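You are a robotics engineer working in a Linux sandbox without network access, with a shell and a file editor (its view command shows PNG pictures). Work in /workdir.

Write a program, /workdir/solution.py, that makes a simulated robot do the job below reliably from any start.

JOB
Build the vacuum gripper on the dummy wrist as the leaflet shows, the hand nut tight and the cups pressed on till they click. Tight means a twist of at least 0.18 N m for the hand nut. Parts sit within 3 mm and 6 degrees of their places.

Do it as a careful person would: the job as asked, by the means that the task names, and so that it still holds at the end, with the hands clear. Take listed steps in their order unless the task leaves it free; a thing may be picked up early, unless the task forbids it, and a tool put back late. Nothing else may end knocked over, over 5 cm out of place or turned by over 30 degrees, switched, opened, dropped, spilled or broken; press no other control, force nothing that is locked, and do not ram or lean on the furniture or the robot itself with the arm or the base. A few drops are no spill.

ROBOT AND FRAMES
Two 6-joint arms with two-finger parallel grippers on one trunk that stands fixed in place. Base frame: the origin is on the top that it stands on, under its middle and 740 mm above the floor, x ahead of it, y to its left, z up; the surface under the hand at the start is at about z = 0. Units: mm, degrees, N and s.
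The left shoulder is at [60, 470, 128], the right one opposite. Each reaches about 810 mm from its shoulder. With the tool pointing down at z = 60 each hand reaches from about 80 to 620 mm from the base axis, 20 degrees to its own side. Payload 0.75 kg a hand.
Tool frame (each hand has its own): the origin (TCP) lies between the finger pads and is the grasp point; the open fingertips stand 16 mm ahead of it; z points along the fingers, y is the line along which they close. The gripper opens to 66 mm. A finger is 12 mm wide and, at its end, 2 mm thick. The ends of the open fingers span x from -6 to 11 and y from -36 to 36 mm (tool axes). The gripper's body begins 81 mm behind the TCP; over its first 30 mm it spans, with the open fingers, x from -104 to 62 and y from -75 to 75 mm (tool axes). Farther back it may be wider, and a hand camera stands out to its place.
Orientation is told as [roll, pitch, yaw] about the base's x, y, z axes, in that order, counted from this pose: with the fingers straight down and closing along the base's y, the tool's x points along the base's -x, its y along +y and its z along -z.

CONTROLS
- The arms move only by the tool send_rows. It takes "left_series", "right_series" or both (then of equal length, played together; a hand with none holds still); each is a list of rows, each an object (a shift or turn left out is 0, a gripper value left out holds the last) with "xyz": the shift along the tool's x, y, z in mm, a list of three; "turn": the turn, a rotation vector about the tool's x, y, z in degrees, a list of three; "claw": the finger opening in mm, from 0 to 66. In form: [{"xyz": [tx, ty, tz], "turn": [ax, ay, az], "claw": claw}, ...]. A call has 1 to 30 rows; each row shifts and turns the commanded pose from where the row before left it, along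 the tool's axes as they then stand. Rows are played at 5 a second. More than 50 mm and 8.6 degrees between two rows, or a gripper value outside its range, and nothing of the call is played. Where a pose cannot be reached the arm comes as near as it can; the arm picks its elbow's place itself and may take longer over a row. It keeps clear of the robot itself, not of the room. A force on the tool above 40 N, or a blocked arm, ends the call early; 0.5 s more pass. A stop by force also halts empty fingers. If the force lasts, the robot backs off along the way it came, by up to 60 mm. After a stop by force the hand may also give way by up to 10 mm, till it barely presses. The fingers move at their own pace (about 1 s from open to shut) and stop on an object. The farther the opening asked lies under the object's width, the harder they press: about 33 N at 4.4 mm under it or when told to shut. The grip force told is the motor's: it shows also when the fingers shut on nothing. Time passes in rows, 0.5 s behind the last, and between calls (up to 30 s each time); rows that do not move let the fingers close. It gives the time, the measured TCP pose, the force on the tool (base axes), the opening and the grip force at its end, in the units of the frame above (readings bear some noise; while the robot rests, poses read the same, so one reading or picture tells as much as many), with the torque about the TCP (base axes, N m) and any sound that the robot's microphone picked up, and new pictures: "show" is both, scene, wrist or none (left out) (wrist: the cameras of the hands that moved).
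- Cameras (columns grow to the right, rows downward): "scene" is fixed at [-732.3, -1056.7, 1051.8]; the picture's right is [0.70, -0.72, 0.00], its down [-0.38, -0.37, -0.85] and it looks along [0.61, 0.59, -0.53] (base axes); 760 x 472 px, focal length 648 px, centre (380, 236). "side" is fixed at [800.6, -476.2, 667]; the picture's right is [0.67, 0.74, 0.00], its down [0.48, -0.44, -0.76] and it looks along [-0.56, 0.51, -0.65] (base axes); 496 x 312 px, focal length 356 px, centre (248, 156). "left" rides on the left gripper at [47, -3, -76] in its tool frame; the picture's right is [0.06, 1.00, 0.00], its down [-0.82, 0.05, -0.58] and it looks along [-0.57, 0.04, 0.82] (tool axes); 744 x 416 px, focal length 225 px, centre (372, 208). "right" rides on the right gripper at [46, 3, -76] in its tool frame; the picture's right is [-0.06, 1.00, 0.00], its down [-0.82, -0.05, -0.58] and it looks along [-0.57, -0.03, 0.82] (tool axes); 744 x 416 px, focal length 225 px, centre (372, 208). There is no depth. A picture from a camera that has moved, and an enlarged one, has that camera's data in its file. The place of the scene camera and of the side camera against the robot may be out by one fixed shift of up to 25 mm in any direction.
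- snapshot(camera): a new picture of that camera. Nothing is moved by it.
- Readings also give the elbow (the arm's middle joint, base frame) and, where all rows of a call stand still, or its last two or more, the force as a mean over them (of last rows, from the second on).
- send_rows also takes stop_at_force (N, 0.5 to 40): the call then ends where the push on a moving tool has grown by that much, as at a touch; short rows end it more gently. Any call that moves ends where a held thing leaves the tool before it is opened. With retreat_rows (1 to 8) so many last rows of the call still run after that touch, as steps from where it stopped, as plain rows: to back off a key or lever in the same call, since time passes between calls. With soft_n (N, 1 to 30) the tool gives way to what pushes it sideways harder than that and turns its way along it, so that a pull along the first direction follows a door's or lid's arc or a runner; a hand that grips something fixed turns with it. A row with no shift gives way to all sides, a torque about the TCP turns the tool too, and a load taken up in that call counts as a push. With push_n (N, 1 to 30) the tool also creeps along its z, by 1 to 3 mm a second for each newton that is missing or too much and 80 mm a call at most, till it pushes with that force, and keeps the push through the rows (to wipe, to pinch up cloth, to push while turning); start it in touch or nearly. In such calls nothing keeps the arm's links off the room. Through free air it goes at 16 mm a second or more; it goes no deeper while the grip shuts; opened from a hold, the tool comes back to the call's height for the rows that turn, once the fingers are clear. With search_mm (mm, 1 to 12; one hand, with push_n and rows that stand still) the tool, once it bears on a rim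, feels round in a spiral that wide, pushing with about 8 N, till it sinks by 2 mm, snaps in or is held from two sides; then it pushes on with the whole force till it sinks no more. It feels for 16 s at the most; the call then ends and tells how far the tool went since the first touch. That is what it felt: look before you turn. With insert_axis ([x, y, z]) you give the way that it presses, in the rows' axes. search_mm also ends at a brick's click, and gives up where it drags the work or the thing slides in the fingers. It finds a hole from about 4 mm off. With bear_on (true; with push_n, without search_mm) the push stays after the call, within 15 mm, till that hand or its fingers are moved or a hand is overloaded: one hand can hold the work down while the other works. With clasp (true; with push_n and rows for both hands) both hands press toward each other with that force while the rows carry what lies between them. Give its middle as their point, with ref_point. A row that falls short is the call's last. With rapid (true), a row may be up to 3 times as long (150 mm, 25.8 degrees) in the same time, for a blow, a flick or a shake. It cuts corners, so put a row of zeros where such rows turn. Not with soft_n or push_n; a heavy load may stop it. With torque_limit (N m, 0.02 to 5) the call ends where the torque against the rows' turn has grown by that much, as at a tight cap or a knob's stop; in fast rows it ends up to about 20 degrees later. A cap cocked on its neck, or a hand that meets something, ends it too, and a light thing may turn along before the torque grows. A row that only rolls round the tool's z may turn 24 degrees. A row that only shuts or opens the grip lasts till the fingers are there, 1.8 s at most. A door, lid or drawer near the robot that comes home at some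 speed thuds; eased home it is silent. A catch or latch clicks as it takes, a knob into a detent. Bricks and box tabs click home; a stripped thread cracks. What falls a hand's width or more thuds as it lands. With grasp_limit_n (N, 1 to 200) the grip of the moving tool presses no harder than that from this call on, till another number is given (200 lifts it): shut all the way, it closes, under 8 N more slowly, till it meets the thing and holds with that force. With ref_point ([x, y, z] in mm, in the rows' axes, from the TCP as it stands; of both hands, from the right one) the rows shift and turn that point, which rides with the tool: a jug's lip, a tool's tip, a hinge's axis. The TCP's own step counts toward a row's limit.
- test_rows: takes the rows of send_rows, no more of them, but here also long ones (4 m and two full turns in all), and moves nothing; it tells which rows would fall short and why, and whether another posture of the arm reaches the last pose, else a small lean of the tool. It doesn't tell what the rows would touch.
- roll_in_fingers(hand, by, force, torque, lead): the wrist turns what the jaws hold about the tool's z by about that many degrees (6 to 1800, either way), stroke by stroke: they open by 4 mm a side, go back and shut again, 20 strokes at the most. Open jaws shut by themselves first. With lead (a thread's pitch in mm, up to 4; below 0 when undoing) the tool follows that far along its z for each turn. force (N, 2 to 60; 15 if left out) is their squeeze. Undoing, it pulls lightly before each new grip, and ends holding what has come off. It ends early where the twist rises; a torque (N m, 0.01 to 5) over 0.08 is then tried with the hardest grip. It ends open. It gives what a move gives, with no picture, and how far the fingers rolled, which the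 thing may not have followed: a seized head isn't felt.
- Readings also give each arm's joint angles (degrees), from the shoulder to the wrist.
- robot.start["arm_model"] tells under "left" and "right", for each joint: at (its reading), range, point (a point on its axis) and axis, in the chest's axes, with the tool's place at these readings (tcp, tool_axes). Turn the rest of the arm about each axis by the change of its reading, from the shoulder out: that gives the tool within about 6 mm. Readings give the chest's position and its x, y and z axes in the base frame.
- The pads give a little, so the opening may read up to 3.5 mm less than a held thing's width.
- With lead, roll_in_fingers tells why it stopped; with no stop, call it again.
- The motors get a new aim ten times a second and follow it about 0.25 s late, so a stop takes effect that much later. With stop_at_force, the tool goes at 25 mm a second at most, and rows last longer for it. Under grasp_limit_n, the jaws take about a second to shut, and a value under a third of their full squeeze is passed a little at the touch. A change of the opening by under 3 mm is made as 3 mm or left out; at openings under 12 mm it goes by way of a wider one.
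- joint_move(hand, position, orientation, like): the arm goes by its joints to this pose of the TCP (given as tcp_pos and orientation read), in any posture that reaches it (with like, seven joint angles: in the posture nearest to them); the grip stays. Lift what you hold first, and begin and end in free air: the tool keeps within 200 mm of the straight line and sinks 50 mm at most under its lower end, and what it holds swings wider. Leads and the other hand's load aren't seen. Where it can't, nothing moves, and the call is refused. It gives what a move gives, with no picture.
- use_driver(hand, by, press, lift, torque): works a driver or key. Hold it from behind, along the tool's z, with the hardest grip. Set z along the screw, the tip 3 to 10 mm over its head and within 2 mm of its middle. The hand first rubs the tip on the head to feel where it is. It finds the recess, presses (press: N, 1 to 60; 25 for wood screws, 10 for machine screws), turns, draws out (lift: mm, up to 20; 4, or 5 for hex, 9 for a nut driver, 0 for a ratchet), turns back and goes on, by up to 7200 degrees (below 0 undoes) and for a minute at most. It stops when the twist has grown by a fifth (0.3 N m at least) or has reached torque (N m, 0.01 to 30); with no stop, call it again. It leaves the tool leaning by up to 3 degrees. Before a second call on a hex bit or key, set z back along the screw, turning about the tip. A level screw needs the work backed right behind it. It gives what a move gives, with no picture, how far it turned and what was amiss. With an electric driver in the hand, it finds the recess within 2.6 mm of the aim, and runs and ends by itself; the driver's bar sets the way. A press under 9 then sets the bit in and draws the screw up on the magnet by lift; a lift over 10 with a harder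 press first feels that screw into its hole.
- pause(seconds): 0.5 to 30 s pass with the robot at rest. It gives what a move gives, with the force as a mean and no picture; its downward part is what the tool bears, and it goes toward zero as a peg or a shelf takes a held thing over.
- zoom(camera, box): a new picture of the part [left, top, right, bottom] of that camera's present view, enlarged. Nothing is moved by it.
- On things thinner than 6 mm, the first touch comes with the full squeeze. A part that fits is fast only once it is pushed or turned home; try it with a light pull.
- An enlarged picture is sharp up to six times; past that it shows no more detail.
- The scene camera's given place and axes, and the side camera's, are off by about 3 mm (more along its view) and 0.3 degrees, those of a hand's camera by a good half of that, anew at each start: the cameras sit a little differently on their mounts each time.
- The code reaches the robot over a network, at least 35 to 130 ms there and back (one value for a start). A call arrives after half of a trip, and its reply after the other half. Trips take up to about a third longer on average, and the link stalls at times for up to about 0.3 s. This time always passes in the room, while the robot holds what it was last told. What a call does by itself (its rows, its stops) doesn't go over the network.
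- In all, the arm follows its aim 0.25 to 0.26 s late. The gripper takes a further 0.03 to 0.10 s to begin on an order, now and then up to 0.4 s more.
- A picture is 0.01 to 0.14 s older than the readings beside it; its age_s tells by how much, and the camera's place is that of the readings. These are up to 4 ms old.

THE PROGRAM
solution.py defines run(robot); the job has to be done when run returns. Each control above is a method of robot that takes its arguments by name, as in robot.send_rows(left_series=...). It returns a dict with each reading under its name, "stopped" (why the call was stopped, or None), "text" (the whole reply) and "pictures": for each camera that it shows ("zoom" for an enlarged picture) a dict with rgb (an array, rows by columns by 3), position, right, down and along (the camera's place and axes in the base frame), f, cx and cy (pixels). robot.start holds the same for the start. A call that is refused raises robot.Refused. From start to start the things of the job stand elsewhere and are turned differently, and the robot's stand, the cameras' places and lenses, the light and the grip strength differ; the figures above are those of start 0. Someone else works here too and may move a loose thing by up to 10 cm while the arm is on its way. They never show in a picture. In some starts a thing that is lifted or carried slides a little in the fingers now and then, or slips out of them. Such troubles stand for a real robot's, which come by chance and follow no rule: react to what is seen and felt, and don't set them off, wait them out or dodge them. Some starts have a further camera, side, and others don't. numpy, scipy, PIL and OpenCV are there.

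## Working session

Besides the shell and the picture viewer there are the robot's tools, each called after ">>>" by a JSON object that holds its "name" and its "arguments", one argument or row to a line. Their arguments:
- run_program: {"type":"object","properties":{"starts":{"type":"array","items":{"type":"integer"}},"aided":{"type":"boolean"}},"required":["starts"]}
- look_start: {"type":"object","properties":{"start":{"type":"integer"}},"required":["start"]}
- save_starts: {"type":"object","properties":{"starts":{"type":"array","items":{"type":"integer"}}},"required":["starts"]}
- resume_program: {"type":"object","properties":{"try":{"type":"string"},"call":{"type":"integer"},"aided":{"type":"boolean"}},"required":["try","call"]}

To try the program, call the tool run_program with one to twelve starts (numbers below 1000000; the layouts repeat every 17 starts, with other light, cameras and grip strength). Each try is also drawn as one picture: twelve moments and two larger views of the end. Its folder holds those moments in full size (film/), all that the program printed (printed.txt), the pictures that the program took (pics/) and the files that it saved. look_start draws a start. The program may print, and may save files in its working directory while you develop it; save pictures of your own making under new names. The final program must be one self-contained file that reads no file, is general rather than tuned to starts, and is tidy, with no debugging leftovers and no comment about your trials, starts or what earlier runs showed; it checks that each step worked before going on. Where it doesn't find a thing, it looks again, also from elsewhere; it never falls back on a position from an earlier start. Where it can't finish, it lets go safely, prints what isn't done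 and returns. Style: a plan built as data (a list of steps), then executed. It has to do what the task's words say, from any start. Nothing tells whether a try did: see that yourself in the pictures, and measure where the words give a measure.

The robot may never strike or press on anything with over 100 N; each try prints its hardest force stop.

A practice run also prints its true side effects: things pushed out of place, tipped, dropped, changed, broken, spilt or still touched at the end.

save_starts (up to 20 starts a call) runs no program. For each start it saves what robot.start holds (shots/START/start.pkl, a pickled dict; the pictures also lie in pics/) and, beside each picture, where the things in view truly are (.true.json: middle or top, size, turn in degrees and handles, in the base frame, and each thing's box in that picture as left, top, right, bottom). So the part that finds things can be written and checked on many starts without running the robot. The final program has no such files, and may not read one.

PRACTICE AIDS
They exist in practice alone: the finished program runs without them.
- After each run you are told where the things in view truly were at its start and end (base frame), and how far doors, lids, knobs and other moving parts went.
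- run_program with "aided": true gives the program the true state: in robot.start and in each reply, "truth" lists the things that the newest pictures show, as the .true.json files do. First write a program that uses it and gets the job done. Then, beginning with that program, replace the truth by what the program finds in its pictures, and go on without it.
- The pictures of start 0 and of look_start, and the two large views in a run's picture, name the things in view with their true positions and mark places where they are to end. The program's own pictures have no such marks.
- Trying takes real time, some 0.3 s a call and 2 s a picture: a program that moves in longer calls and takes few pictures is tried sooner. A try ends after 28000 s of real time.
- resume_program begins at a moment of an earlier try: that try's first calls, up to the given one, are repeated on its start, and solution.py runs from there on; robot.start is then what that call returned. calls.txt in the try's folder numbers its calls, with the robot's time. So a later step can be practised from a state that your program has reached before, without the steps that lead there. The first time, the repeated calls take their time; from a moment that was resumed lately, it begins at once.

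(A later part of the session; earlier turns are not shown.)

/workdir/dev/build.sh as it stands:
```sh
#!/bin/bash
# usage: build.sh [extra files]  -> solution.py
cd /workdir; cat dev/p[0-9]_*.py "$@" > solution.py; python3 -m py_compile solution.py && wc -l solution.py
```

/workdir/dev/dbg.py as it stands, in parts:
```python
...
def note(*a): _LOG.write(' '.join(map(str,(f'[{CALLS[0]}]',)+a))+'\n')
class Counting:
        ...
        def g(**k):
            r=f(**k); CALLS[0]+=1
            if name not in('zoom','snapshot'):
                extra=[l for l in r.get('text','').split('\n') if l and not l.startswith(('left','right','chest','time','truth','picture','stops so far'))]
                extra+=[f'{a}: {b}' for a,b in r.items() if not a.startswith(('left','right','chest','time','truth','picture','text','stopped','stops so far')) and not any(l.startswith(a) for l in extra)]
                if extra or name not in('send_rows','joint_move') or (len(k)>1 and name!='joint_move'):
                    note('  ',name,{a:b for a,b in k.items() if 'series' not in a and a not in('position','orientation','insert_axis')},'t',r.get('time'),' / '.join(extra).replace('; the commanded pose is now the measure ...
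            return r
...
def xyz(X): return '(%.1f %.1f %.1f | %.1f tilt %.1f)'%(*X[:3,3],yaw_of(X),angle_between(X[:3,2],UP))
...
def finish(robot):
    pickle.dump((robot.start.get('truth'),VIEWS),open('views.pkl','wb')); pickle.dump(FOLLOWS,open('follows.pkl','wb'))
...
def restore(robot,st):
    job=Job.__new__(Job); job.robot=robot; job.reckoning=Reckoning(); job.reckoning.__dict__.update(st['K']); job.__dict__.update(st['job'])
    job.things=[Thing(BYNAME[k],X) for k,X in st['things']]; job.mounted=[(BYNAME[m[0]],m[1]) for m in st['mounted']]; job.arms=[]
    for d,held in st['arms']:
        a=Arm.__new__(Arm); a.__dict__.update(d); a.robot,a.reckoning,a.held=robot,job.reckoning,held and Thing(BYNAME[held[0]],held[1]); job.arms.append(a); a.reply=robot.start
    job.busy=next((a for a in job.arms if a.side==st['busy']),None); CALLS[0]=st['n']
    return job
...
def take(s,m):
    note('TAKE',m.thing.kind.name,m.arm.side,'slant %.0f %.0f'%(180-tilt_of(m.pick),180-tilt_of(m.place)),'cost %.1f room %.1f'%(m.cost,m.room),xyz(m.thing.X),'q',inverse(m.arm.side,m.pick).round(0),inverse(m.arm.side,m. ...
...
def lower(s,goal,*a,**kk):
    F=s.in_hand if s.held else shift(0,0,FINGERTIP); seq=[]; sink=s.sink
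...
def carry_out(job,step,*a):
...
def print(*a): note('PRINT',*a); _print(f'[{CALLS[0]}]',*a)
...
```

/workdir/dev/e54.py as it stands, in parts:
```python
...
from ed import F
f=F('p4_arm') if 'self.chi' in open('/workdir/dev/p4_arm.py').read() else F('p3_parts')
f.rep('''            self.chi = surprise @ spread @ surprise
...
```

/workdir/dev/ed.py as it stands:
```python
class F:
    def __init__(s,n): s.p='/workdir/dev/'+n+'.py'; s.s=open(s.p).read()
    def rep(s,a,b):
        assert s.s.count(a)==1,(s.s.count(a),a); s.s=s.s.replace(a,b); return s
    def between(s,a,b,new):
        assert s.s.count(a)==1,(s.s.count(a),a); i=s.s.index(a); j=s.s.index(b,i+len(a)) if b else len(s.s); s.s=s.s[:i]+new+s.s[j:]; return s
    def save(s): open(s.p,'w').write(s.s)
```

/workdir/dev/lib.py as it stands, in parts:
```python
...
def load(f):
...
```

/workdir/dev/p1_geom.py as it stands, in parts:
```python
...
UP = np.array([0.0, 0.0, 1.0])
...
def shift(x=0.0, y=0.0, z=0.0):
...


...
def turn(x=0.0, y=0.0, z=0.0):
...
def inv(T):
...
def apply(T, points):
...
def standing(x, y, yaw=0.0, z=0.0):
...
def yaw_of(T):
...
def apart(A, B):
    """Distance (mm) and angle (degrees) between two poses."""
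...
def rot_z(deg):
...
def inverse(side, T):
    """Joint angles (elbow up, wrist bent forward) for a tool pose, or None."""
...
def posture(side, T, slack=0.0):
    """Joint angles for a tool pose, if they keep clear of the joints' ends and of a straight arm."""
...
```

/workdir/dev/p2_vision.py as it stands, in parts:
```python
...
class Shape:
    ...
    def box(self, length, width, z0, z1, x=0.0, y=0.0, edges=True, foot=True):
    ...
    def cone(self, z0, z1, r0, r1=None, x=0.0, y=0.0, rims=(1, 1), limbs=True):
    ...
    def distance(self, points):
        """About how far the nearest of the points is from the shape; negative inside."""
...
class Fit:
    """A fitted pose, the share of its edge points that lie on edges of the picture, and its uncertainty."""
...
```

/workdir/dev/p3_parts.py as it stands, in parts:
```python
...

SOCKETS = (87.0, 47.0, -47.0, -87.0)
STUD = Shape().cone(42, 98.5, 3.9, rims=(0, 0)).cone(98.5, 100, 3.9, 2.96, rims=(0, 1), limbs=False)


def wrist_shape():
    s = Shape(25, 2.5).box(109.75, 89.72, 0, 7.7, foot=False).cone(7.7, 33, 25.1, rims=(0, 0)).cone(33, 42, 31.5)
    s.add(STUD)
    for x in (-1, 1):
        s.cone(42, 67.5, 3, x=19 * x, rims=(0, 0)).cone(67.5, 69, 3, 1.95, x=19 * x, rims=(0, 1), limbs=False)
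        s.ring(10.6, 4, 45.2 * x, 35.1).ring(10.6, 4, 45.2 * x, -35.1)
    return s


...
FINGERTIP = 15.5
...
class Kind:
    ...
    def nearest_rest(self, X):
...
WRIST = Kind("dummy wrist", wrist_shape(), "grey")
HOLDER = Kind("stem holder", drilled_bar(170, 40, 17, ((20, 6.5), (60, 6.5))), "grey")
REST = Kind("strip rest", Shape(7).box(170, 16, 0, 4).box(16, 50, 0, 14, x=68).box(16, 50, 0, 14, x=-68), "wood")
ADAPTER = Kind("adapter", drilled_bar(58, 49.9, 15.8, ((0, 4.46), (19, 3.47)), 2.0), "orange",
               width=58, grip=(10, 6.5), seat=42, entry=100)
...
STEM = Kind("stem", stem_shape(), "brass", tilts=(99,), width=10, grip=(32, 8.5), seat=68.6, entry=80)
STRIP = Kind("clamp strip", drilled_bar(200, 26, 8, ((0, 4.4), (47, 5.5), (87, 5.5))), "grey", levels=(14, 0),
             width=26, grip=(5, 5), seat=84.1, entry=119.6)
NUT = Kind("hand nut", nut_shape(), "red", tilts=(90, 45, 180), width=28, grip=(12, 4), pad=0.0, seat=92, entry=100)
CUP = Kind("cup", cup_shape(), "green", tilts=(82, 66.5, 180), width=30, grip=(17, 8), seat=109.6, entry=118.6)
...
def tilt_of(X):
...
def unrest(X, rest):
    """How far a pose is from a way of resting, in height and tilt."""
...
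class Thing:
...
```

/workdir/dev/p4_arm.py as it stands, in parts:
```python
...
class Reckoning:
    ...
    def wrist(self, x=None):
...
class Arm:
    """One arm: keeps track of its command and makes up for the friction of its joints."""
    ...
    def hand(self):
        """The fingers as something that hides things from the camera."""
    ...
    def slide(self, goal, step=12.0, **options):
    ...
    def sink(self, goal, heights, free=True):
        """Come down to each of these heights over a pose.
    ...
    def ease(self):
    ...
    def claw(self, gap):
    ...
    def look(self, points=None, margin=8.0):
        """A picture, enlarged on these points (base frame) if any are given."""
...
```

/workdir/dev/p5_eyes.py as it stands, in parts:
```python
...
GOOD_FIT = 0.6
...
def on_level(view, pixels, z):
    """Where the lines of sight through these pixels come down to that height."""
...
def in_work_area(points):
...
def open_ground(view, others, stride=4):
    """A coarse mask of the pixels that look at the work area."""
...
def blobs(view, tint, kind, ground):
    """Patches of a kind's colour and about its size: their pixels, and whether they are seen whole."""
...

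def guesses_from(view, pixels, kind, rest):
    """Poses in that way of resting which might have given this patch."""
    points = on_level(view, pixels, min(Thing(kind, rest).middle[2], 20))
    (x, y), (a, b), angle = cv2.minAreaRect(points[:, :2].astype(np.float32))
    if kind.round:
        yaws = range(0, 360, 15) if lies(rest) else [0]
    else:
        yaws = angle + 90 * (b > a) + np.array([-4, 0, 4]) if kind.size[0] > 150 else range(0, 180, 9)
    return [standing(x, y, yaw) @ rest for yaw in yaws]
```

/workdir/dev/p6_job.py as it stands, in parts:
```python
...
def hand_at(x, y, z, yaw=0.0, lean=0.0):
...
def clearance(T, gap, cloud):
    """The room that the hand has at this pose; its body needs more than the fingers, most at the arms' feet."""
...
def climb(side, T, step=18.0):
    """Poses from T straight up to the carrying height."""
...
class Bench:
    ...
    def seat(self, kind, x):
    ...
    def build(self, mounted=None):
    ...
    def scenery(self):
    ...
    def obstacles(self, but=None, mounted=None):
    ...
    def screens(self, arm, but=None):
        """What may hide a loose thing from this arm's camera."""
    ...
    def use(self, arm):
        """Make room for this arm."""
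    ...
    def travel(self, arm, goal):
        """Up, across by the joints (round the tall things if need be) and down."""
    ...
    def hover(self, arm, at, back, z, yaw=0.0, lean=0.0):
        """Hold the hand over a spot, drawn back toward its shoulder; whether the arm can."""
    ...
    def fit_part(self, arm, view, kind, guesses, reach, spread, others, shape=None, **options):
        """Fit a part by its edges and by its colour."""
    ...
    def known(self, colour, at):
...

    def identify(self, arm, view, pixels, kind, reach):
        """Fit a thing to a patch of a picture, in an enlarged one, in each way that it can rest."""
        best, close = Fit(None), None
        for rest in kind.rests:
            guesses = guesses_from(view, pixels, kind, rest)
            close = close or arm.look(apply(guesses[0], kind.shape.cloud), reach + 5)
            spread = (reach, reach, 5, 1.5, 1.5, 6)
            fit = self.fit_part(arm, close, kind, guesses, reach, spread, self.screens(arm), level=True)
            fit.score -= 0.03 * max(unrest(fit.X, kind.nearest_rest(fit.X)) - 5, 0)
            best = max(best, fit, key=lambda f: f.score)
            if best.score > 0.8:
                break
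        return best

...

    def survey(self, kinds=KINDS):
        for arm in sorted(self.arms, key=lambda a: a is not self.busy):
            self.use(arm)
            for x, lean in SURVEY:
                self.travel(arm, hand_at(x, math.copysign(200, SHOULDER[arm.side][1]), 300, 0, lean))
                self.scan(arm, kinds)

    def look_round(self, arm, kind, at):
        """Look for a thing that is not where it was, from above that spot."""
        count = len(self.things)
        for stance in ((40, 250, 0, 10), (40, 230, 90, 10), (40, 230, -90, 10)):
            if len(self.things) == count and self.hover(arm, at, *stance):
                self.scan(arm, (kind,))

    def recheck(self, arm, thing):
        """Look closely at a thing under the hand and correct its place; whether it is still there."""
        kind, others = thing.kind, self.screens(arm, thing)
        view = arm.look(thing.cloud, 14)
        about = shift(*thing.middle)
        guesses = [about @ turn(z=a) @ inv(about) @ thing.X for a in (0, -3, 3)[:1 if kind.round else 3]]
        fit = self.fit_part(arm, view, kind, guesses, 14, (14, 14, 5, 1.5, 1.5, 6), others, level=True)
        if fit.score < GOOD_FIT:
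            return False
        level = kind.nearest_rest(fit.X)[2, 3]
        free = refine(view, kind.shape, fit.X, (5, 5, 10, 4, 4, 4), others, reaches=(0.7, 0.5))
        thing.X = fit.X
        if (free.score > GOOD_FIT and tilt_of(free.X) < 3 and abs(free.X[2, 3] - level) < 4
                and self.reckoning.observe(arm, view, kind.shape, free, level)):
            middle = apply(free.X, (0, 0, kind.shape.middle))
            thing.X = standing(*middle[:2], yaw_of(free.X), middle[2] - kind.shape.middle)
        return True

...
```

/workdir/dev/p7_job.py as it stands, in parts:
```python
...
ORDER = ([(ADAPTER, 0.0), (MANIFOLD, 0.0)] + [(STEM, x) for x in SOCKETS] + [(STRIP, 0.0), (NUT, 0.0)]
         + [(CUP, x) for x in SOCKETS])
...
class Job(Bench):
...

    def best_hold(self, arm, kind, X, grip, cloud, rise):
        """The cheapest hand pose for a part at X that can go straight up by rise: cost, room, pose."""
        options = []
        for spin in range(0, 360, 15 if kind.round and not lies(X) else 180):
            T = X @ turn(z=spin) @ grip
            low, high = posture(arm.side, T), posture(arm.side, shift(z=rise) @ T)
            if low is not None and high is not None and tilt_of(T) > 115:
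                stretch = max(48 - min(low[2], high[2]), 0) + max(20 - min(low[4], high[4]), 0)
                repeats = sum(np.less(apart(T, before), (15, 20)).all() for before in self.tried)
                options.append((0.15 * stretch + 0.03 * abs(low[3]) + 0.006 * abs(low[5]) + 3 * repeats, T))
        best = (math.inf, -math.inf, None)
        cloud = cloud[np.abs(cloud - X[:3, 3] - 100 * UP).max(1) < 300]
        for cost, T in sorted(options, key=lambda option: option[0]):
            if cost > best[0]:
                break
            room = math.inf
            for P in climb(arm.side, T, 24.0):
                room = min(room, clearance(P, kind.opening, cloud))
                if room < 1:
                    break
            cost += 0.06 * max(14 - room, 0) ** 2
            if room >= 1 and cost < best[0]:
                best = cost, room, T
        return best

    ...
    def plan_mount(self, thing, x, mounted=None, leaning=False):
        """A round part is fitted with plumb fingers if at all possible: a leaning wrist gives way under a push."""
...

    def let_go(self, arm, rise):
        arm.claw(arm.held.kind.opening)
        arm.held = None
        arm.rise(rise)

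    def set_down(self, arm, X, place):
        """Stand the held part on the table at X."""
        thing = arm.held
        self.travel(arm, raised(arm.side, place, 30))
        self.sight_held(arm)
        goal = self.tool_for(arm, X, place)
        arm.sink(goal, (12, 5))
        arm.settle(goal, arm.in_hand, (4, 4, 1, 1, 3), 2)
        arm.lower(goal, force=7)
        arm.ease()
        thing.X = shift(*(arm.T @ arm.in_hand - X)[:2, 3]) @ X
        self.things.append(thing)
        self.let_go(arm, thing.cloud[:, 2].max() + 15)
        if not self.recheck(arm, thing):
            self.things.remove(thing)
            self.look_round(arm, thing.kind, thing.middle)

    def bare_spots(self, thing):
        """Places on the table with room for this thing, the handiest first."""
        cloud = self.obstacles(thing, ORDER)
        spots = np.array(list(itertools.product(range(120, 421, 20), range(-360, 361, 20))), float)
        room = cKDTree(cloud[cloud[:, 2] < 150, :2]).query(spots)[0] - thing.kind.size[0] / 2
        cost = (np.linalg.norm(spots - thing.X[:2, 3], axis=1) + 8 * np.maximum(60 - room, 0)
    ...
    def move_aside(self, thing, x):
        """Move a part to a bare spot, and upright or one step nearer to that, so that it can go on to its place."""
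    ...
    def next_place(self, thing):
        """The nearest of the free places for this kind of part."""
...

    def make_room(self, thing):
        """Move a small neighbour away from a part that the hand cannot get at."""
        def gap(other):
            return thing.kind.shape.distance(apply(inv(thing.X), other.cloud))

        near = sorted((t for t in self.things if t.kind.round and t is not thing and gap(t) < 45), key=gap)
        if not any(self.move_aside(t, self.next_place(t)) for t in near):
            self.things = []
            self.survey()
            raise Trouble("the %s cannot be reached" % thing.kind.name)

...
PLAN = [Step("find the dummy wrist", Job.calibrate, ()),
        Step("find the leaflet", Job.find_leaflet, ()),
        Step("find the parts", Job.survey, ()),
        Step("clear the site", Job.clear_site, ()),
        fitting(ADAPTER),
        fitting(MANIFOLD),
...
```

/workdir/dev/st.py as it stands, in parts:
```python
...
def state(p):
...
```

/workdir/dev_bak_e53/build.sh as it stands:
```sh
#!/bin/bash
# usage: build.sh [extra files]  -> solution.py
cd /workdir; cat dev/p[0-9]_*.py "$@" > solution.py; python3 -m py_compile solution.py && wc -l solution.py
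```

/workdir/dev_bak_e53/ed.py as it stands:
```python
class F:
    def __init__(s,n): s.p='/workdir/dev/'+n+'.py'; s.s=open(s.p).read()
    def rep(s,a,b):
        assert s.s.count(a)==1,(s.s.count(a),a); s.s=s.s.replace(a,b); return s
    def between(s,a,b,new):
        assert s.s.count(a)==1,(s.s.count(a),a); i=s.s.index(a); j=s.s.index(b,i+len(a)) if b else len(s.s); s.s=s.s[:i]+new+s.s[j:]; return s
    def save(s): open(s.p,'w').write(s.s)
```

```bash
cd /workdir && cat dev/st.py dev/lib.py dev/t_res.py; W=190 dev/lg 041_start266 'STATE cup-87' 45
```

```text
from dev.lib import *
exec(open('/workdir/dev/dbg.py').read().split('def restore')[1].split('def where')[0].join(['def restore','']))
BYNAME={k.name:k for k in KINDS+(REST,)}; CALLS=[0]
class R: start=None
def state(p):
    st=pickle.load(open(glob.glob('/workdir/runs/'+p)[0],'rb')); return restore(R,st)
def xyz(X): return '(%.1f %.1f %.1f | %.1f tilt %.1f)'%(*X[:3,3],yaw_of(X),angle_between(X[:3,2],UP))
import glob,json,pickle,os,sys
for _f in sorted(glob.glob('/workdir/dev/p[0-9]_*.py')): exec(compile(open(_f).read(),_f,'exec'))
np.set_printoptions(precision=2,suppress=True,linewidth=170)
def load(f):
    p=json.load(open(f.replace('.png','.json'))); p['rgb']=cv2.imread(f)[:,:,::-1]; return View(p)
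def draw(view,items,scale=1,step=1.0,img=None):
    "items: (shape, T_cam_obj)"
    if img is None: img=cv2.resize(view.rgb[:,:,::-1],None,fx=scale,fy=scale,interpolation=cv2.INTER_CUBIC).copy()
    for sh,T in items:
        P,_=sh.outline(inv(T)[:3,3],step); C=apply(T,P); ok=C[:,2]>5
        for s2,T2 in items: ok&=~s2.hides(apply(inv(T2),C),inv(T2)[:3,3])
        for u,v in (view.project(C[ok])+.5)*scale-.5:
            if abs(u)<1e4 and abs(v)<1e4: cv2.circle(img,(int(u*16),int(v*16)),10,(255,0,255),-1,cv2.LINE_AA,4)
    return img
from dev.mont import mont
def view_of(l):
    T=l['T']; v=View(dict(rgb=l['rgb'],f=l['f'],cx=l['centre'][0]+.5,cy=l['centre'][1]+.5,right=T[:3,0],down=T[:3,1],along=T[:3,2],position=T[:3,3])); v.q=l['q']; return v
def views_of(run):
    T,V=pickle.load(open(run+'/views.pkl','rb')); out={}
    for l in V:
        l['rgb']=cv2.imdecode(l['jpg'],1); out[l['n']]=l
    return T,out
def overlay(l,fits=None):
    im=np.ascontiguousarray(l['rgb'][:,:,::-1])
    for i,(name,score,X,px) in enumerate(l['fits'] if fits is None else fits):
        for u,v in px: cv2.circle(im,(int(u*16),int(v*16)),9,[(255,0,255),(0,255,255),(255,255,0)][i%3],-1,cv2.LINE_AA,4)
    cv2.putText(im,f"{l['n']} {l['h']} "+' '.join(f'{f[0]}:{f[1]:.2f}' for f in l['fits'][:5]),(4,408),0,.5,(0,255,0),1)
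    return im
def run(robot): run_from(robot,'035_start231/state_cup-87.pkl','cup at -87')
[473] STATE cup-87
[473] TAKE cup right slant 36 36 cost 3.1 room 12.0 (191.7 -421.3 1.3 | 0.1 tilt 0.3) q [ 4. 2. 141. 11. 71. 12.] [ 61. 8. 133. -17. 72. -19.]
[476] PRINT fit the cup at -87 mm: the arm fell short of a pose
[477] TAKE cup right slant 28 28 cost 4.6 room 6.8 (191.7 -421.3 1.3 | 0.1 tilt 0.3) q [ 18. -3. 143. 2. 68. 2.] [ 44. 6. 132. -1. 70. -1.]
[480] fit cup score 0.84 n 79 (192.4 -420.5 0.1 | 0.2 tilt 0.7) moved [ 0.8 0.9 -1.2 0.5 -0.1 0.1]
[483] settled in 0 off [ 1.26 0.43 -0.23 -0.04 -0.32 0.11] F [ 1.1 -0.1 1.4] gap 43.9
[485] gap 17.7
[487] fit cup score 0.30 n 45 (201.2 -344.6 32.3 | 45.1 tilt 1.9) moved [ 0.1 -4.3 1.9 -2. -0.2 0.1]
[487] fit cup score 0.34 n 43 (196.3 -339.6 31.5 | 45.0 tilt 1.5) moved [ 0.1 2.8 1. 1.4 -0.2 -0.1]
[487] fit cup score 0.35 n 45 (200.1 -343.3 31.0 | 45.0 tilt 1.3) moved [ 0.1 -2.6 0.5 -1.4 -0.5 -0. ]
[487] fit cup score 0.38 n 46 (197.5 -340.9 29.3 | 44.9 tilt 1.3) moved [ 0.1 0.9 -1.2 1.2 -0.2 -0.1]
[487] fit cup score 0.49 n 48 (197.8 -341.4 28.9 | 44.8 tilt 2.0) moved [-0.1 0.4 -1.6 1.9 0.1 -0.3]
[487] fit cup score 0.77 n 51 (198.0 -341.9 29.5 | 44.7 tilt 1.2) moved [-0.3 -0.1 -1. 0.6 0.6 -0.4]
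[487] fit cup score 0.64 n 57 (199.8 -339.5 31.6 | 45.6 tilt 6.8) moved [ 2.7 0.3 1.1 1. -7.1 0.6]
[487] fit cup score 0.42 n 68 (198.4 -340.1 30.6 | 45.4 tilt 3.3) moved [ 1.3 0.9 0.1 1.3 -3.3 0.4]
[489] settled in 0 off [ 0.73 -0.61 5.02 -0.04 -0.05 -0.16] F [0.9 0.7 1.5] gap 17.7
[492] lowered 1(-0.0,-0.0) -1(-0.4,-0.4) -1(-0.3,-0.4) F [ 0.6 1.6 22.3] tilt 0.2
[496] fit cup score 0.84 n 79 (199.5 -340.5 0.1 | 0.1 tilt 0.1) moved [-0.1 -0.2 0.1 0.1 -0.1 0. ]
[496] TAKE cup right slant 0 0 cost 0.2 room 13.7 (199.4 -340.5 0.0 | 0.1 tilt 0.0) q [ 43. -15. 150. 0. 46. -2.] [ 58. 6. 101. 0. 73. -33.]
[499] fit cup score 0.87 n 102 (199.9 -340.5 -0.1 | 0.1 tilt 0.3) moved [ 0.4 -0. -0.2 -0.3 0.1 -0. ]
[502] settled in 0 off [ 0.14 -0.02 -0.08 -0.07 0.1 0.07] F [ 0.3 -0.4 2.1] gap 43.5
[504] gap 17.5
[506] fit cup score 0.59 n 54 (259.0 -148.9 134.2 | 90.8 tilt 0.6) moved [ 1.6 -0.2 -1.8 0.6 -0.4 0. ]
[506] fit cup score 0.65 n 57 (259.0 -149.5 134.7 | 90.6 tilt 0.3) moved [ 1. -0.2 -1.3 0.5 0.1 -0.2]
[506] fit cup score 0.74 n 62 (259.0 -149.6 134.9 | 90.5 tilt 0.7) moved [ 1. -0.2 -1.1 -0.5 0.2 -0.3]
[506] fit cup score 0.77 n 68 (258.9 -150.2 135.8 | 90.5 tilt 0.9) moved [ 0.4 -0.1 -0.2 -0.6 0.5 -0.3]
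[506] fit cup score 0.58 n 77 (258.7 -150.7 136.6 | 90.9 tilt 1.1) moved [-0.2 0.1 0.6 -0.3 1. 0.1]
[506] fit cup score 0.44 n 85 (259.4 -150.9 136.8 | 90.2 tilt 2.2) moved [-0.3 -0.6 0.8 -1.8 1. -0.6]
[506] fit cup score 0.39 n 96 (259.2 -150.5 136.9 | 90.5 tilt 1.6) moved [-0. -0.4 0.9 -1.4 0.2 -0.3]
[506] fit cup score 0.35 n 88 (260.1 -149.1 136.2 | 90.7 tilt 5.6) moved [ 1.4 -1.3 0.2 -0.7 -5.5 -0.1]
[507] fit build score 0.90 n 256 (259.6 -64.1 0.4 | 90.6 tilt 0.3) moved [ 1. -0.2 0.4 0.3 -0. -0.1]
[511] settled in 0 off [-0.42 0.32 13.66 0.01 -0.06 -0.13] F [0.1 0.3 1.8] gap 26.2
[517] lowered 10(-0.7,-0.2) 7(0.0,-0.5) 4(0.2,0.0) 1(0.3,0.1) 1(0.4,0.4) 1(0.6,0.8) F [-1.1 -1.6 16.9] tilt 1.1
[518] {} t 817.7 heard: snap
[518] bear 12 off [ 0.04 -0.36 -1.02 0.31 -0.17 -0.17] F [-0.3 -3.5 16.4] gap 26.2
[523] fit cup score 0.86 n 102 (260.7 -152.2 110.5 | 90.7 tilt 0.3) moved [-0.2 -0.1 0.9 0.1 0.3 -0. ]
[523] STATE clear_the_hands
[525] PRINT The vacuum gripper is built.
```

```bash
cd /workdir && cat > dev/e55.py <<'EOF'
import sys; sys.path.insert(0,'/workdir/dev')
from ed import F
F('p5_eyes').between('def guesses_from','    (x, y), (a, b), angle','''def guesses_from(view, pixels, kind, rest, level=0.0):
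    """Poses in that way of resting, on a surface at that level, which might have given this patch."""
    points = on_level(view, pixels, level + min(Thing(kind, rest).middle[2], 20))
''').rep("return [standing(x, y, yaw) @ rest for yaw in yaws]","return [standing(x, y, yaw, level) @ rest for yaw in yaws]").save()

f=F('p6_job')
f.between('    def identify(','    def survey(','''    def identify(self, arm, view, pixels, kind, reach, levels):
        """Fit a thing to a patch of a picture, in an enlarged one, in each way that it can rest at these levels."""
        best, close = Fit(None), None
        for level, rest in itertools.product(levels, kind.rests):
            guesses = guesses_from(view, pixels, kind, rest, level)
            close = close or arm.look(apply(guesses[0], kind.shape.cloud), reach + 5)
            spread = (reach, reach, 5, 1.5, 1.5, 6)
            fit = self.fit_part(arm, close, kind, guesses, reach, spread, self.screens(arm), level=True)
            X = shift(z=-level) @ fit.X
            fit.score -= 0.03 * max(unrest(X, kind.nearest_rest(X)) - 5, 0)
            best = max(best, fit, key=lambda f: f.score)
            if best.score > 0.8:
                break
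        return best

    def scan(self, arm, kinds, on_build=False):
        """Add the things of these kinds that this arm's camera sees on the table and, if asked, on the build."""
        view, passed, levels = arm.look(), [self.build()], [0.0]
        if on_build:
            passed = [(kind.shape, self.seat(kind, x)) for kind, x in self.mounted if kind in kinds]
            passed += [self.build([])] * (STRIP in kinds)
            levels += [PLATE] + sorted({kind.seat + kind.size[2] for kind, _ in self.mounted if kind is not ADAPTER})
        ground = open_ground(view, [arm.hand()] + passed + self.scenery())
        for kind in kinds:
            for pixels, whole in blobs(view, self.tint[arm.side], kind, ground):
                points = on_level(view, pixels, 15)
                if self.known(kind.colour, (points.min(0) + points.max(0)) / 2):
                    continue
                fit = self.identify(arm, view, pixels, kind, 20 if whole else 45, levels)
                thing = Thing(kind, fit.X)
                if fit.score > (GOOD_FIT if whole and not on_build else 0.7) and not self.known(kind.colour, thing.middle):
                    self.things.append(thing)
                    if kind is STRIP and fit.X[2, 3] > 7 and not any(t.kind is REST for t in self.things):
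                        self.things.append(Thing(REST, fit.X @ inv(STRIP.rests[0])))

''')
f.between('    def look_round(','    def recheck(','''    def look_round(self, arm, kind, at):
        """Look for a thing that is not where it was, from above that spot and then from all sides of the build."""
        count, site = len(self.things), self.reckoning.wrist()[:3, 3]
        for stance in ((40, 250, 0, 10), (40, 230, 90, 10), (40, 230, -90, 10)):
            if len(self.things) == count and self.hover(arm, at, *stance):
                self.scan(arm, (kind,))
        for stance in ((110, 220, 0, 25), (0, 230, 90, 10), (0, 230, -90, 10), (-70, 230, 0, -10)):
            if len(self.things) == count and self.hover(arm, site, *stance):
                self.scan(arm, (kind,), on_build=True)

''')
f.rep('''        if (free.score > GOOD_FIT and tilt_of(free.X) < 3 and abs(free.X[2, 3] - level) < 4
''','''        off_plate = WRIST.shape.distance(apply(inv(self.reckoning.wrist()), thing.cloud)) > 5
        if (off_plate and free.score > GOOD_FIT and tilt_of(free.X) < 3 and abs(free.X[2, 3] - level) < 4
''')
f.save()
F('p3_parts').rep('''SOCKETS = (87.0, 47.0, -47.0, -87.0)
''','''SOCKETS = (87.0, 47.0, -47.0, -87.0)
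PLATE = 7.7
''').rep("box(109.75, 89.72, 0, 7.7, foot=False).cone(7.7, 33,","box(109.75, 89.72, 0, PLATE, foot=False).cone(PLATE, 33,").save()

f=F('p7_job')
f.rep('''        thing.X = shift(*(arm.T @ arm.in_hand - X)[:2, 3]) @ X
        self.things.append(thing)
        self.let_go(arm, thing.cloud[:, 2].max() + 15)
        if not self.recheck(arm, thing):
            self.things.remove(thing)
            self.look_round(arm, thing.kind, thing.middle)
''','''        thing.X = shift(*(arm.T @ arm.in_hand - X)[:2, 3]) @ X
        self.leave(arm, thing.kind.opening)

    def leave(self, arm, opening):
        """Let go of a part that rests on the table, and see where it has come to be."""
        thing = arm.held
        self.let_go(arm, thing.cloud[:, 2].max() + 15, opening)
        self.things.append(thing)
        if not self.recheck(arm, thing):
            self.things.remove(thing)
            self.look_round(arm, thing.kind, thing.middle)
''')
f.rep('''    def let_go(self, arm, rise):
        arm.claw(arm.held.kind.opening)
''','''    def let_go(self, arm, rise, opening=None):
        arm.claw(opening or arm.held.kind.opening)
''').rep("self.leave(arm, thing.kind.opening)","self.leave(arm)").rep("def leave(self, arm, opening):","def leave(self, arm, opening=None):")
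f.rep('''    def make_room(self, thing):
        """Move a small neighbour away from a part that the hand cannot get at."""
''','''    def ways_out(self, thing, cloud):
        """Free ways along the table for a part, at right angles to jaws that can close on it: cost, heading, shift."""
        kind = thing.kind
        cloud = cloud[cloud[:, 2] > thing.cloud[:, 2].min() + 5]
        others = cKDTree(cloud[:, :2])
        least = min(kind.shape.distance(apply(inv(shift(z=4) @ thing.X), cloud)), 3) - 1
        for heading in yaw_of(thing.X) + np.arange(0, 360, 15 if kind.round else 90 if kind is ADAPTER else 180):
            for far in range(15, 181, 15):
                way = rot_z(heading)[:, 0] * far
                if kind.shape.distance(apply(inv(shift(*way + 4 * UP) @ thing.X), cloud)) < least:
                    break
                rim, middle = (others.query((points + way)[:, :2])[0].min() for points in (thing.cloud, [thing.middle]))
                if far % 30 == 0 and rim > 8 and in_work_area(thing.middle + way):
                    yield 0.02 * far + 0.1 * (max(40 - rim, 0) + max(75 - middle, 0)), heading, way

    def plan_draw(self, thing):
        """The best way to reach in low for a part, or for a bar's end, and draw it out: arm, pose, opening, shift."""
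        kind, best = thing.kind, (math.inf, None)
        cloud = self.obstacles(thing)
        cloud = cloud[np.abs(cloud - thing.middle).max(1) < 450]
        for cost, heading, way in sorted(self.ways_out(thing, cloud), key=lambda option: option[0]):
            opening = min(np.ptp(thing.cloud @ rot_z(heading)[:, 1]) + 14, 66)
            ends = (0, 40, 80) if kind.size[0] > 150 else (0,)
            for end, lean, flip, arm in itertools.product(ends, (0, 15, 30, 40, 48), (1, -1), self.arms):
                at = apply(thing.X, (end * np.sign(way @ thing.X[:3, 0]), 0, kind.shape.middle))
                depth = min(5, (at[2] - 1.5 - 6 * math.sin(math.radians(lean))) / math.cos(math.radians(lean)))
                T = hand_at(*at, heading + 90 + 90 * flip, flip * lean) @ shift(-kind.pad, 0, depth - FINGERTIP)
                path = [shift(*way * s + 4 * UP) @ T for s in np.linspace(0, 1, 6)]
                total = cost + 0.02 * lean + 3 * self.repeats(T)
                if total > best[0] or depth < -1 or any(posture(arm.side, P, 2) is None for P in path):
                    continue
                room = min(clearance(P, opening, cloud) for P in [T] + path + climb(arm.side, path[-1], 24.0))
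                total += 0.06 * max(10 - room, 0) ** 2
                if room >= 1 and total < best[0]:
                    best = total, (arm, T, opening, way)
        return best[1]

    def draw_out(self, thing):
        """Draw a part that cannot be lifted where it is into the open; whether there was a way."""
        plan = self.plan_draw(thing)
        if plan is None:
            return False
        arm, grip, opening, way = plan
        self.tried.append(grip)
        self.use(arm)
        arm.claw(opening)
        self.travel(arm, shift(*way + 15 * UP) @ grip)
        arm.sink(shift(*way) @ grip, (8, 4))
        arm.slide(shift(z=4) @ grip, 8.0, free=False)
        arm.sink(grip, (0,), free=False)
        arm.held, arm.in_hand = thing, inv(arm.T) @ thing.X
        self.things.remove(thing)
        arm.claw(0)
        arm.slide(shift(z=4) @ grip, 4.0, free=False)
        arm.slide(shift(*way + 4 * UP) @ grip, 8.0, free=False)
        thing.X = shift(*way) @ thing.X
        self.leave(arm, opening)
        return True

    def make_room(self, thing):
        """Move a small neighbour away from a part that the hand cannot get at, or else draw the part out."""
''')
f.rep('''        if not any(self.move_aside(t, self.next_place(t)) for t in near):
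            self.things = []
''','''        if not any(self.move_aside(t, self.next_place(t)) for t in near) and not self.draw_out(thing):
            self.things = [t for t in self.things if t.kind is REST]
''')
f.rep('''                repeats = sum(np.less(apart(T, before), (15, 20)).all() for before in self.tried)
                options.append((0.15 * stretch + 0.03 * abs(low[3]) + 0.006 * abs(low[5]) + 3 * repeats, T))
''','''                options.append((0.15 * stretch + 0.03 * abs(low[3]) + 0.006 * abs(low[5]) + 3 * self.repeats(T), T))
''').rep('''    def best_hold(self''','''    def repeats(self, T):
        """How often about this hand pose has been tried already."""
        return sum(np.less(apart(T, before), (15, 20)).all() for before in self.tried)

    def best_hold(self''')
f.save()
EOF
python3 dev/e55.py && cat > dev/z8.py <<'EOF'
from dev.st import *
import time
job=state('041_start265/state_clamp_strip.pkl')
s=[t for t in job.things if t.kind is STRIP][0]; n=[t for t in job.things if t.kind is NUT][0]
s.X=standing(209.5,-27.3,114.1,12.4)@turn(y=4.6); n.X=standing(121,-49)
def show(p):
    if p is None: return None
    arm,T,o,w=p; return arm.side,T[:3,3].round(),'slant %.0f'%(180-tilt_of(T)),inverse(arm.side,T).round(),'open %.0f'%o,w.round()
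t=time.time(); p=job.plan_draw(s); print(show(p),time.time()-t)
s.X=shift(*p[3])@s.X; m=job.plan_mount(s,0); print(m and (m.cost,m.room))
# round parts around the finished build
job.things=[t for t in job.things if t.kind in (HOLDER,REST)]
job.mounted=ORDER[:-1]
W=job.reckoning.wrist()
for kind,rest,yaws in ((CUP,0,[0]),(CUP,1,[0,60,90,200]),(NUT,3,[0]),(STEM,1,[0,45,90])):
  for along,across in ((85,0),(85,20),(85,-20),(-75,35),(-75,-35),(0,62),(0,-62),(40,30),(40,-30)):
    out=[]
    for yaw in yaws:
        th=Thing(kind,W@standing(along,across,yaw,PLATE*(abs(along)<50 and abs(across)<45))@kind.rests[rest]); job.things.append(th)
        t=time.time(); p=job.plan_draw(th); out.append(('%s sl%.0f %s'%(p[0].side[0],180-tilt_of(p[1]),p[3][:2].round()) if p else '--')+' %.1fs'%(time.time()-t)); job.things.remove(th)
    print(kind.name,rest,along,across,' | '.join(out),flush=True)
EOF
dev/py dev/z8.py
```

```text
None 0.015522241592407227Traceback (most recent call last):
  File "/workdir/dev/z8.py", line 10, in <module>
    s.X=shift(*p[3])@s.X; m=job.plan_mount(s,0); print(m and (m.cost,m.room))
               ~^^^
TypeError: 'NoneType' object is not subscriptable
```

```bash
cd /workdir && cat > dev/z9.py <<'EOF'
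from dev.st import *
job=state('041_start265/state_clamp_strip.pkl')
s=[t for t in job.things if t.kind is STRIP][0]; n=[t for t in job.things if t.kind is NUT][0]
s.X=standing(209.5,-27.3,114.1,12.4)@turn(y=4.6); n.X=standing(121,-49)
print(job.reckoning.x[30:],[(t.kind.name,t.middle.round()) for t in job.things])
c=job.obstacles(s); c=c[c[:,2]>s.cloud[:,2].min()+5]; print(s.cloud[:,2].min())
for far in range(0,181,15):
    way=rot_z(114.1)[:,0]*far; P=apply(inv(shift(*way+4*UP)@s.X),c)
    lo,hi=STRIP.shape.boxes[0]; g=np.maximum(lo-P,P-hi).max(1); print(far,g.min().round(1),c[g.argmin()].round(),cKDTree(c[:,:2]).query((s.cloud+way)[:,:2])[0].min().round(1))
EOF
dev/py dev/z9.py
```

```text
[254.89 -24.51  89.25] [('clamp strip', array([209., -27.,  16.])), ('strip rest', array([260., 301.,   7.])), ('hand nut', array([121., -49.,   9.])), ('cup', array([ 183., -220.,   11.])), ('cup', array([ 175., -447.,   12.])), ('cup', array([ 387., -231.,   12.])), ('stem holder', array([ 303., -261.,    6.])), ('cup', array([359.,  80.,  12.]))]
4.380107567114109
0 4.5 [231. -33.  18.] 0.4
15 4.5 [231. -33.  18.] 0.2
30 3.7 [235. -49.  33.] 0.2
45 2.5 [235. -49.  33.] 0.9
60 1.5 [235. -49.  33.] 0.7
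75 0.7 [231. -45.  33.] 0.7
90 0.8 [224. -29.  33.] 1.7
105 4.9 [224. -17.  33.] 5.2
120 13.0 [226. -11.  33.] 15.4
135 19.1 [230.   5.  42.] 24.0
150 29.3 [237.  11.  58.] 35.2
165 33.6 [238.  23.  58.] 43.1
180 38.0 [238.  35.  58.] 49.3
```

```bash
cd /workdir && python3 - <<'EOF'
import sys; sys.path.insert(0,'/workdir/dev')
from ed import F
F('p7_job').rep("cloud)), 3) - 1\n","cloud)), 0) - 2\n").save()
EOF
dev/py dev/z8.py
```

```text
('left', array([175.,  50.,  19.]), 'slant 15', array([-76.,  17., 110.,   4.,  38., 167.]), 'open 40', array([-61., 137.,   0.])) 0.5195484161376953
(np.float64(5.573833102360456), 28.63214252714991)
cup 0 85 0 l sl48 [ 1. 90.] 12.9s
cup 0 85 20 l sl48 [-77.  46.] 7.3s
cup 0 85 -20 l sl40 [79. 44.] 7.3s
cup 0 -75 35 r sl48 [-64. -63.] 10.8s
cup 0 -75 -35 r sl40 [ 105. -107.] 10.2s
cup 0 0 62 l sl15 [-52.  31.] 16.0s
cup 0 0 -62 r sl30 [ 58. -16.] 4.5s
cup 0 40 30 l sl48 [-52.  31.] 14.8s
cup 0 40 -30 l sl40 [58. 15.] 9.9s
cup 1 85 0 l sl48 [46. 77.] 12.1s | l sl48 [ 1. 90.] 10.9s | l sl48 [46. 77.] 12.5s | l sl48 [39. 81.] 9.4s
cup 1 85 20 l sl40 [-77.  46.] 7.6s | l sl48 [-77.  46.] 5.7s | l sl40 [-77.  46.] 7.3s | l sl48 [-68.  59.] 4.3s
cup 1 85 -20 l sl40 [79. 44.] 6.1s | l sl40 [79. 44.] 6.0s | l sl40 [79. 44.] 5.9s | l sl48 [50. 34.] 7.3s
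cup 1 -75 35 r sl48 [-64. -63.] 8.5s | r sl48 [-64. -63.] 11.2s | r sl48 [-64. -63.] 11.3s | r sl48 [-59. -68.] 11.9s
cup 1 -75 -35 r sl40 [ 105. -107.] 9.4s | r sl40 [ 126. -129.] 9.5s | r sl30 [90. -1.] 8.0s | r sl30 [ 88. -17.] 9.4s
cup 1 0 62 l sl30 [-29.  -7.] 15.8s | l sl30 [-29.  -7.] 15.3s | l sl30 [-29.  -7.] 15.4s | l sl15 [-57. -20.] 14.3s
cup 1 0 -62 r sl30 [ 58. -16.] 3.8s | r sl30 [ 58. -16.] 3.9s | r sl30 [ 58. -16.] 3.7s | r sl30 [ 59. -11.] 3.0s
cup 1 40 30 l sl48 [-52.  31.] 17.8s | l sl48 [-52.  31.] 16.9s | l sl48 [-52.  31.] 17.6s | l sl40 [-54.  26.] 15.4s
cup 1 40 -30 l sl40 [58. 15.] 11.7s | l sl40 [58. 15.] 11.6s | l sl40 [58. 15.] 11.7s | l sl40 [57. 20.] 10.7s
hand nut 3 85 0 l sl48 [-87.  24.] 10.1s
hand nut 3 85 20 l sl48 [-63.  64.] 3.5s
hand nut 3 85 -20 l sl48 [64. 63.] 2.6s
hand nut 3 -75 35 r sl40 [-64. -63.] 10.8s
hand nut 3 -75 -35 r sl40 [ 126. -129.] 9.6s
hand nut 3 0 62 l sl30 [-29.  -7.] 14.8s
hand nut 3 0 -62 r sl30 [ 58. -16.] 2.9s
hand nut 3 40 30 l sl30 [-58.  16.] 19.8s
hand nut 3 40 -30 l sl40 [79. 44.] 16.0s
Still running in the background as job /tmp/bash_jobs.1000/c48bebf13d30 (pid 9981).
```

```bash
cd /workdir && kill -- -$(cat /tmp/bash_jobs.1000/c48bebf13d30/pid) 2>/dev/null; cat > dev/e56.py <<'EOF'
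import sys; sys.path.insert(0,'/workdir/dev')
from ed import F
F('p6_job').rep('''def climb(side''','''def room_along(poses, gap, cloud):
    """The least room that the hand has on a way, as far as it gets."""
    room = math.inf
    for T in poses:
        room = min(room, clearance(T, gap, cloud))
        if room < 1:
            break
    return room


def climb(side''').save()
F('p7_job').rep('''            room = math.inf
            for P in climb(arm.side, T, 24.0):
                room = min(room, clearance(P, kind.opening, cloud))
                if room < 1:
                    break
''','''            room = room_along(climb(arm.side, T, 24.0), kind.opening, cloud)
''').rep('''                room = min(clearance(P, opening, cloud) for P in [T] + path + climb(arm.side, path[-1], 24.0))
''','''                room = room_along([T] + path + climb(arm.side, path[-1], 24.0), opening, cloud)
''').rep('''        thing.X = shift(*way) @ thing.X
        self.leave(arm, opening)
''','''        down = shift(*way - thing.cloud[:, 2].min() * UP)
        arm.lower(down @ grip, force=7)
        arm.ease()
        thing.X = down @ thing.X
        self.leave(arm, opening)
''').save()
F('dbg').rep("_settle=Arm.settle\n","""_plan_draw=Job.plan_draw
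def plan_draw(s,t):
    p=_plan_draw(s,t); note('DRAW',t.kind.name,xyz(t.X),p and (p[0].side,p[1][:3,3].round(),'slant %.0f'%(180-tilt_of(p[1])),inverse(p[0].side,p[1]).round(),round(p[2]),p[3].round())); return p
Job.plan_draw=plan_draw
_leave=Job.leave
def leave(s,arm,*a):
    note('   leave gap',arm.gap,'F',arm.force); _leave(s,arm,*a)
Job.leave=leave
_settle=Arm.settle
""").save()
EOF
python3 dev/e56.py; cat > dev/t_res.py <<'EOF'
def run(robot):
    robot=Counting(robot); job=restore(robot,pickle.load(open('/workdir/runs/041_start265/state_clamp_strip.pkl','rb')))
    job.things=[t for t in job.things if t.kind is not STRIP]; CALLS[0]=305
    arm=job.busy=job.arms[0]
    try:
        arm.take(robot.start); arm.rest(); arm.claw(40); job.look_round(arm,STRIP,arm.T[:3,3])
        for step in PLAN[next(i for i,s in enumerate(PLAN) if 'strip' in s.name):][:2]:
            if not carry_out(job,step): break
    except Exception as e: note(traceback.format_exc()); print('EXC',repr(e))
    finish(robot)
EOF
dev/build.sh dev/dbg.py dev/t_res.py; sed -n 300,308p runs/041_start265/calls.txt | cut -c1-150
```

```text
2006 solution.py
300 425.0 s send_rows
301 425.7 s send_rows
302 426.7 s send_rows
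303 428.2 s send_rows
304 434.6 s send_rows
305 435.3 s joint_move
306 436.1 s joint_move
307 437.5 s send_rows
308 438.8 s send_rows
```

>>> {"name": "resume_program", "arguments": {
  "try": "041_start265",
  "call": 305
}}

```text
start 265: the program ran to its end; ended at 648 s after 92 calls; force stops 0; side effects: none; picture: runs/042_start265/film.png
truly, at the start (base frame, mm): wrist adapter middle [73.0, 321.0, 8.0], turned -12.0 degrees; vacuum manifold middle [361.0, 285.0, 11.0], turned -91.0 degrees; cup stem middle [224.0, 123.0, 26.0], turned -7.0 degrees; cup stem middle [254.0, -125.0, 26.0], turned 72.0 degrees; cup stem middle [389.0, -336.0, 26.0], turned -28.0 degrees; cup stem middle [61.0, -315.0, 26.0], turned -175.0 degrees; clamp strip middle [258.0, 307.0, 18.0], turned -89.0 degrees; hand nut middle [186.0, -40.0, 9.0], turned -109.0 degrees; suction cup middle [275.0, 104.0, 12.0], turned 10.0 degrees; suction cup middle [389.0, -224.0, 12.0], turned -56.0 degrees; suction cup middle [185.0, -215.0, 12.0], turned -130.0 degrees; suction cup middle [179.0, -441.0, 12.0], turned -36.0 degrees; strip rest middle [258.0, 307.0, 7.0], turned -89.0 degrees; leaflet middle [554.0, 17.0, 133.0], turned -85.0 degrees; stem holder middle [305.0, -255.0, 9.0], turned -90.0 degrees
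truly, at the end (base frame, mm): wrist adapter middle [255.0, -20.0, 50.0], turned -90.0 degrees; vacuum manifold middle [255.0, -20.0, 69.0], turned -90.0 degrees; cup stem middle [255.0, 67.0, 94.0], turned -15.0 degrees; cup stem middle [255.0, 27.0, 94.0], turned 83.0 degrees; cup stem middle [255.0, -67.0, 94.0], turned 15.0 degrees; cup stem middle [255.0, -107.0, 94.0], turned 162.0 degrees; clamp strip middle [254.0, -21.0, 88.0], turned -90.0 degrees; hand nut middle [255.0, -20.0, 106.0], turned 89.0 degrees; suction cup middle [357.0, 85.0, 12.0], turned 10.0 degrees; suction cup middle [389.0, -224.0, 12.0], turned -56.0 degrees; suction cup middle [185.0, -215.0, 12.0], turned -130.0 degrees; suction cup middle [179.0, -441.0, 12.0], turned -36.0 degrees; stem holder middle [305.0, -255.0, 9.0], turned -90.0 degrees; leaflet middle [554.0, 17.0, 133.0], turned -85.0 degrees; strip rest middle [258.0, 307.0, 7.0], turned -89.0 degrees
[319] fit the clamp strip: the arm fell short of a pose
[327] fit the clamp strip: the hand nut is no longer where it was
```

```bash
cd /workdir && W=190 dev/lg 042_start265 '.' 70
```

```text
[315] fit clamp strip score 0.87 n 195 (210.1 -27.8 12.5 | 114.0 tilt 4.1) moved [-37.5 -2.6 -1.5 -1. 4. 5. ]
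[315] STATE clamp_strip
[315] TAKE hand nut right slant 10 10 cost 3.5 room 7.8 (185.1 -45.8 0.5 | 0.0 tilt 0.5) q [ 77. 21. 102. -10. 50. 53.] [ 78. 10. 120. -1. 40. 4.]
[319] PRINT fit the clamp strip: the arm fell short of a pose
[320] TAKE hand nut left slant 28 28 cost 4.5 room 9.3 (185.1 -45.8 0.5 | 0.0 tilt 0.5) q [ -87. 46. 62. 28. 80. -109.] [-81. 41. 72. -7. 39. 13.]
[324] fit hand nut score 0.00 n 134 (192.7 -24.4 8.4 | 5.3 tilt 7.8) moved [ 7.5 21.5 7.8 6.5 -3.6 5.5]
[327] fit hand nut score 0.89 n 151 (120.8 -48.4 0.3 | -0.0 tilt 0.6) moved [ 0.7 1.5 0.3 -0.4 -0.4 -0. ]
[327] PRINT fit the clamp strip: the hand nut is no longer where it was
[328] DRAW clamp strip (210.1 -27.8 12.5 | 114.0 tilt 4.1) ('left', array([176., 48., 21.]), 'slant 30', array([-77., 13., 122., 20., 16., -29.]), 40, array([-61., 137., 0.]))
[340] lowered 3(-0.2,1.1) 2(0.2,0.6) 3(0.7,-1.9) F [-2. 7.2 14.4] tilt 4.7
[341] leave gap 25.5 F [ 2.3 -0.4 2.2]
[344] fit clamp strip score 0.91 n 243 (147.8 109.2 -0.1 | 114.0 tilt 0.5) moved [ 1.1 1.5 -7.3 0.3 -4.1 -0. ]
[344] TAKE clamp strip left slant 0 0 cost 5.4 room 23.5 (147.6 109.3 0.1 | 114.0 tilt 0.0) q [-76. 16. 113. 0. 52. -10.] [-69. 39. 56. 0. 85. 22.]
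[347] fit clamp strip score 0.91 n 176 (147.0 108.7 0.3 | 113.9 tilt 0.3) moved [-0.3 0.7 0.3 0.3 -0. -0.1]
[350] settled in 0 off [ 0.61 0.04 -0.06 0.06 -0.25 0.09] F [-0.9 3.8 1.4] gap 40.5
[352] gap 25.8
[354] fit clamp strip score 0.83 n 157 (206.1 -23.4 140.1 | 89.9 tilt 0.7) moved [ 0.4 -0.6 1. -0.2 0.1 0. ]
[355] fit build score 0.92 n 367 (255.6 -24.7 0.1 | 89.2 tilt 0.4) moved [-0.2 -0.8 0.1 -0.4 0.1 -0.1]
[359] settled in 0 off [ 0.11 -0.55 40.52 0.03 -0.03 0.15] F [ 3.5 -9.3 0.4] gap 25.8
[367] lowered 36(0.1,-0.1) 30(-0.1,0.2) 20(0.5,-0.4) 10(0.3,0.2) 3(0.2,0.5) 0(0.3,-0.0) -0(0.4,-0.3) -0(0.4,-0.3) F [-0.3 1.4 16.4] tilt 0.4
[371] fit clamp strip score 0.88 n 125 (254.7 -26.0 85.1 | 89.3 tilt 0.4) moved [-1.6 0.1 1. -0.2 -0.4 0.1]
[371] STATE hand_nut
[371] TAKE hand nut left slant 1 0 cost 2.4 room 18.5 (120.8 -48.4 0.3 | -0.0 tilt 0.6) q [-83. 39. 70. 0. 70. -24.] [ -68. 38. 54. 0. 88. -155.]
[374] fit hand nut score 0.88 n 148 (121.0 -47.7 -0.1 | 0.1 tilt 0.4) moved [ 0.1 0.7 -0.4 0.2 0.1 0.1]
[377] settled in 0 off [-0.81 -0.72 -1. -0.08 0.15 -0. ] F [ 0.4 -2.3 0.9] gap 42.8
[379] gap 26.5
[382] fit hand nut score 0.82 n 99 (256.0 -23.0 118.4 | 86.7 tilt 0.6) moved [ 1.1 -0.2 0.5 0.2 -0.8 -0.2]
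[383] fit build score 0.60 n 78 (253.1 -21.0 1.2 | 89.2 tilt 1.1) moved [ 3.3 1.6 1.2 0.5 -1. -0. ]
[387] settled in 0 off [-0.29 -0.78 12.19 -0.03 0.03 0.02] F [ 0.8 -0.9 1.3] gap 26.5
[391] lowered 8(-0.5,0.1) 5(0.2,-0.7) 5(0.2,-0.7) 5(0.3,-0.7) F [ 1.2 -0.8 14.4] tilt 0.6
[392] roll q6 155 False tw 0.04 (255.4 -24.8 102.3 | -44.7 tilt 1.4) gap 26.2
[397] fit hand nut score 0.91 n 147 (254.1 -24.7 97.6 | 89.4 tilt 0.8) moved [-0.4 0.5 5.6 0.6 -0.6 0.1]
```

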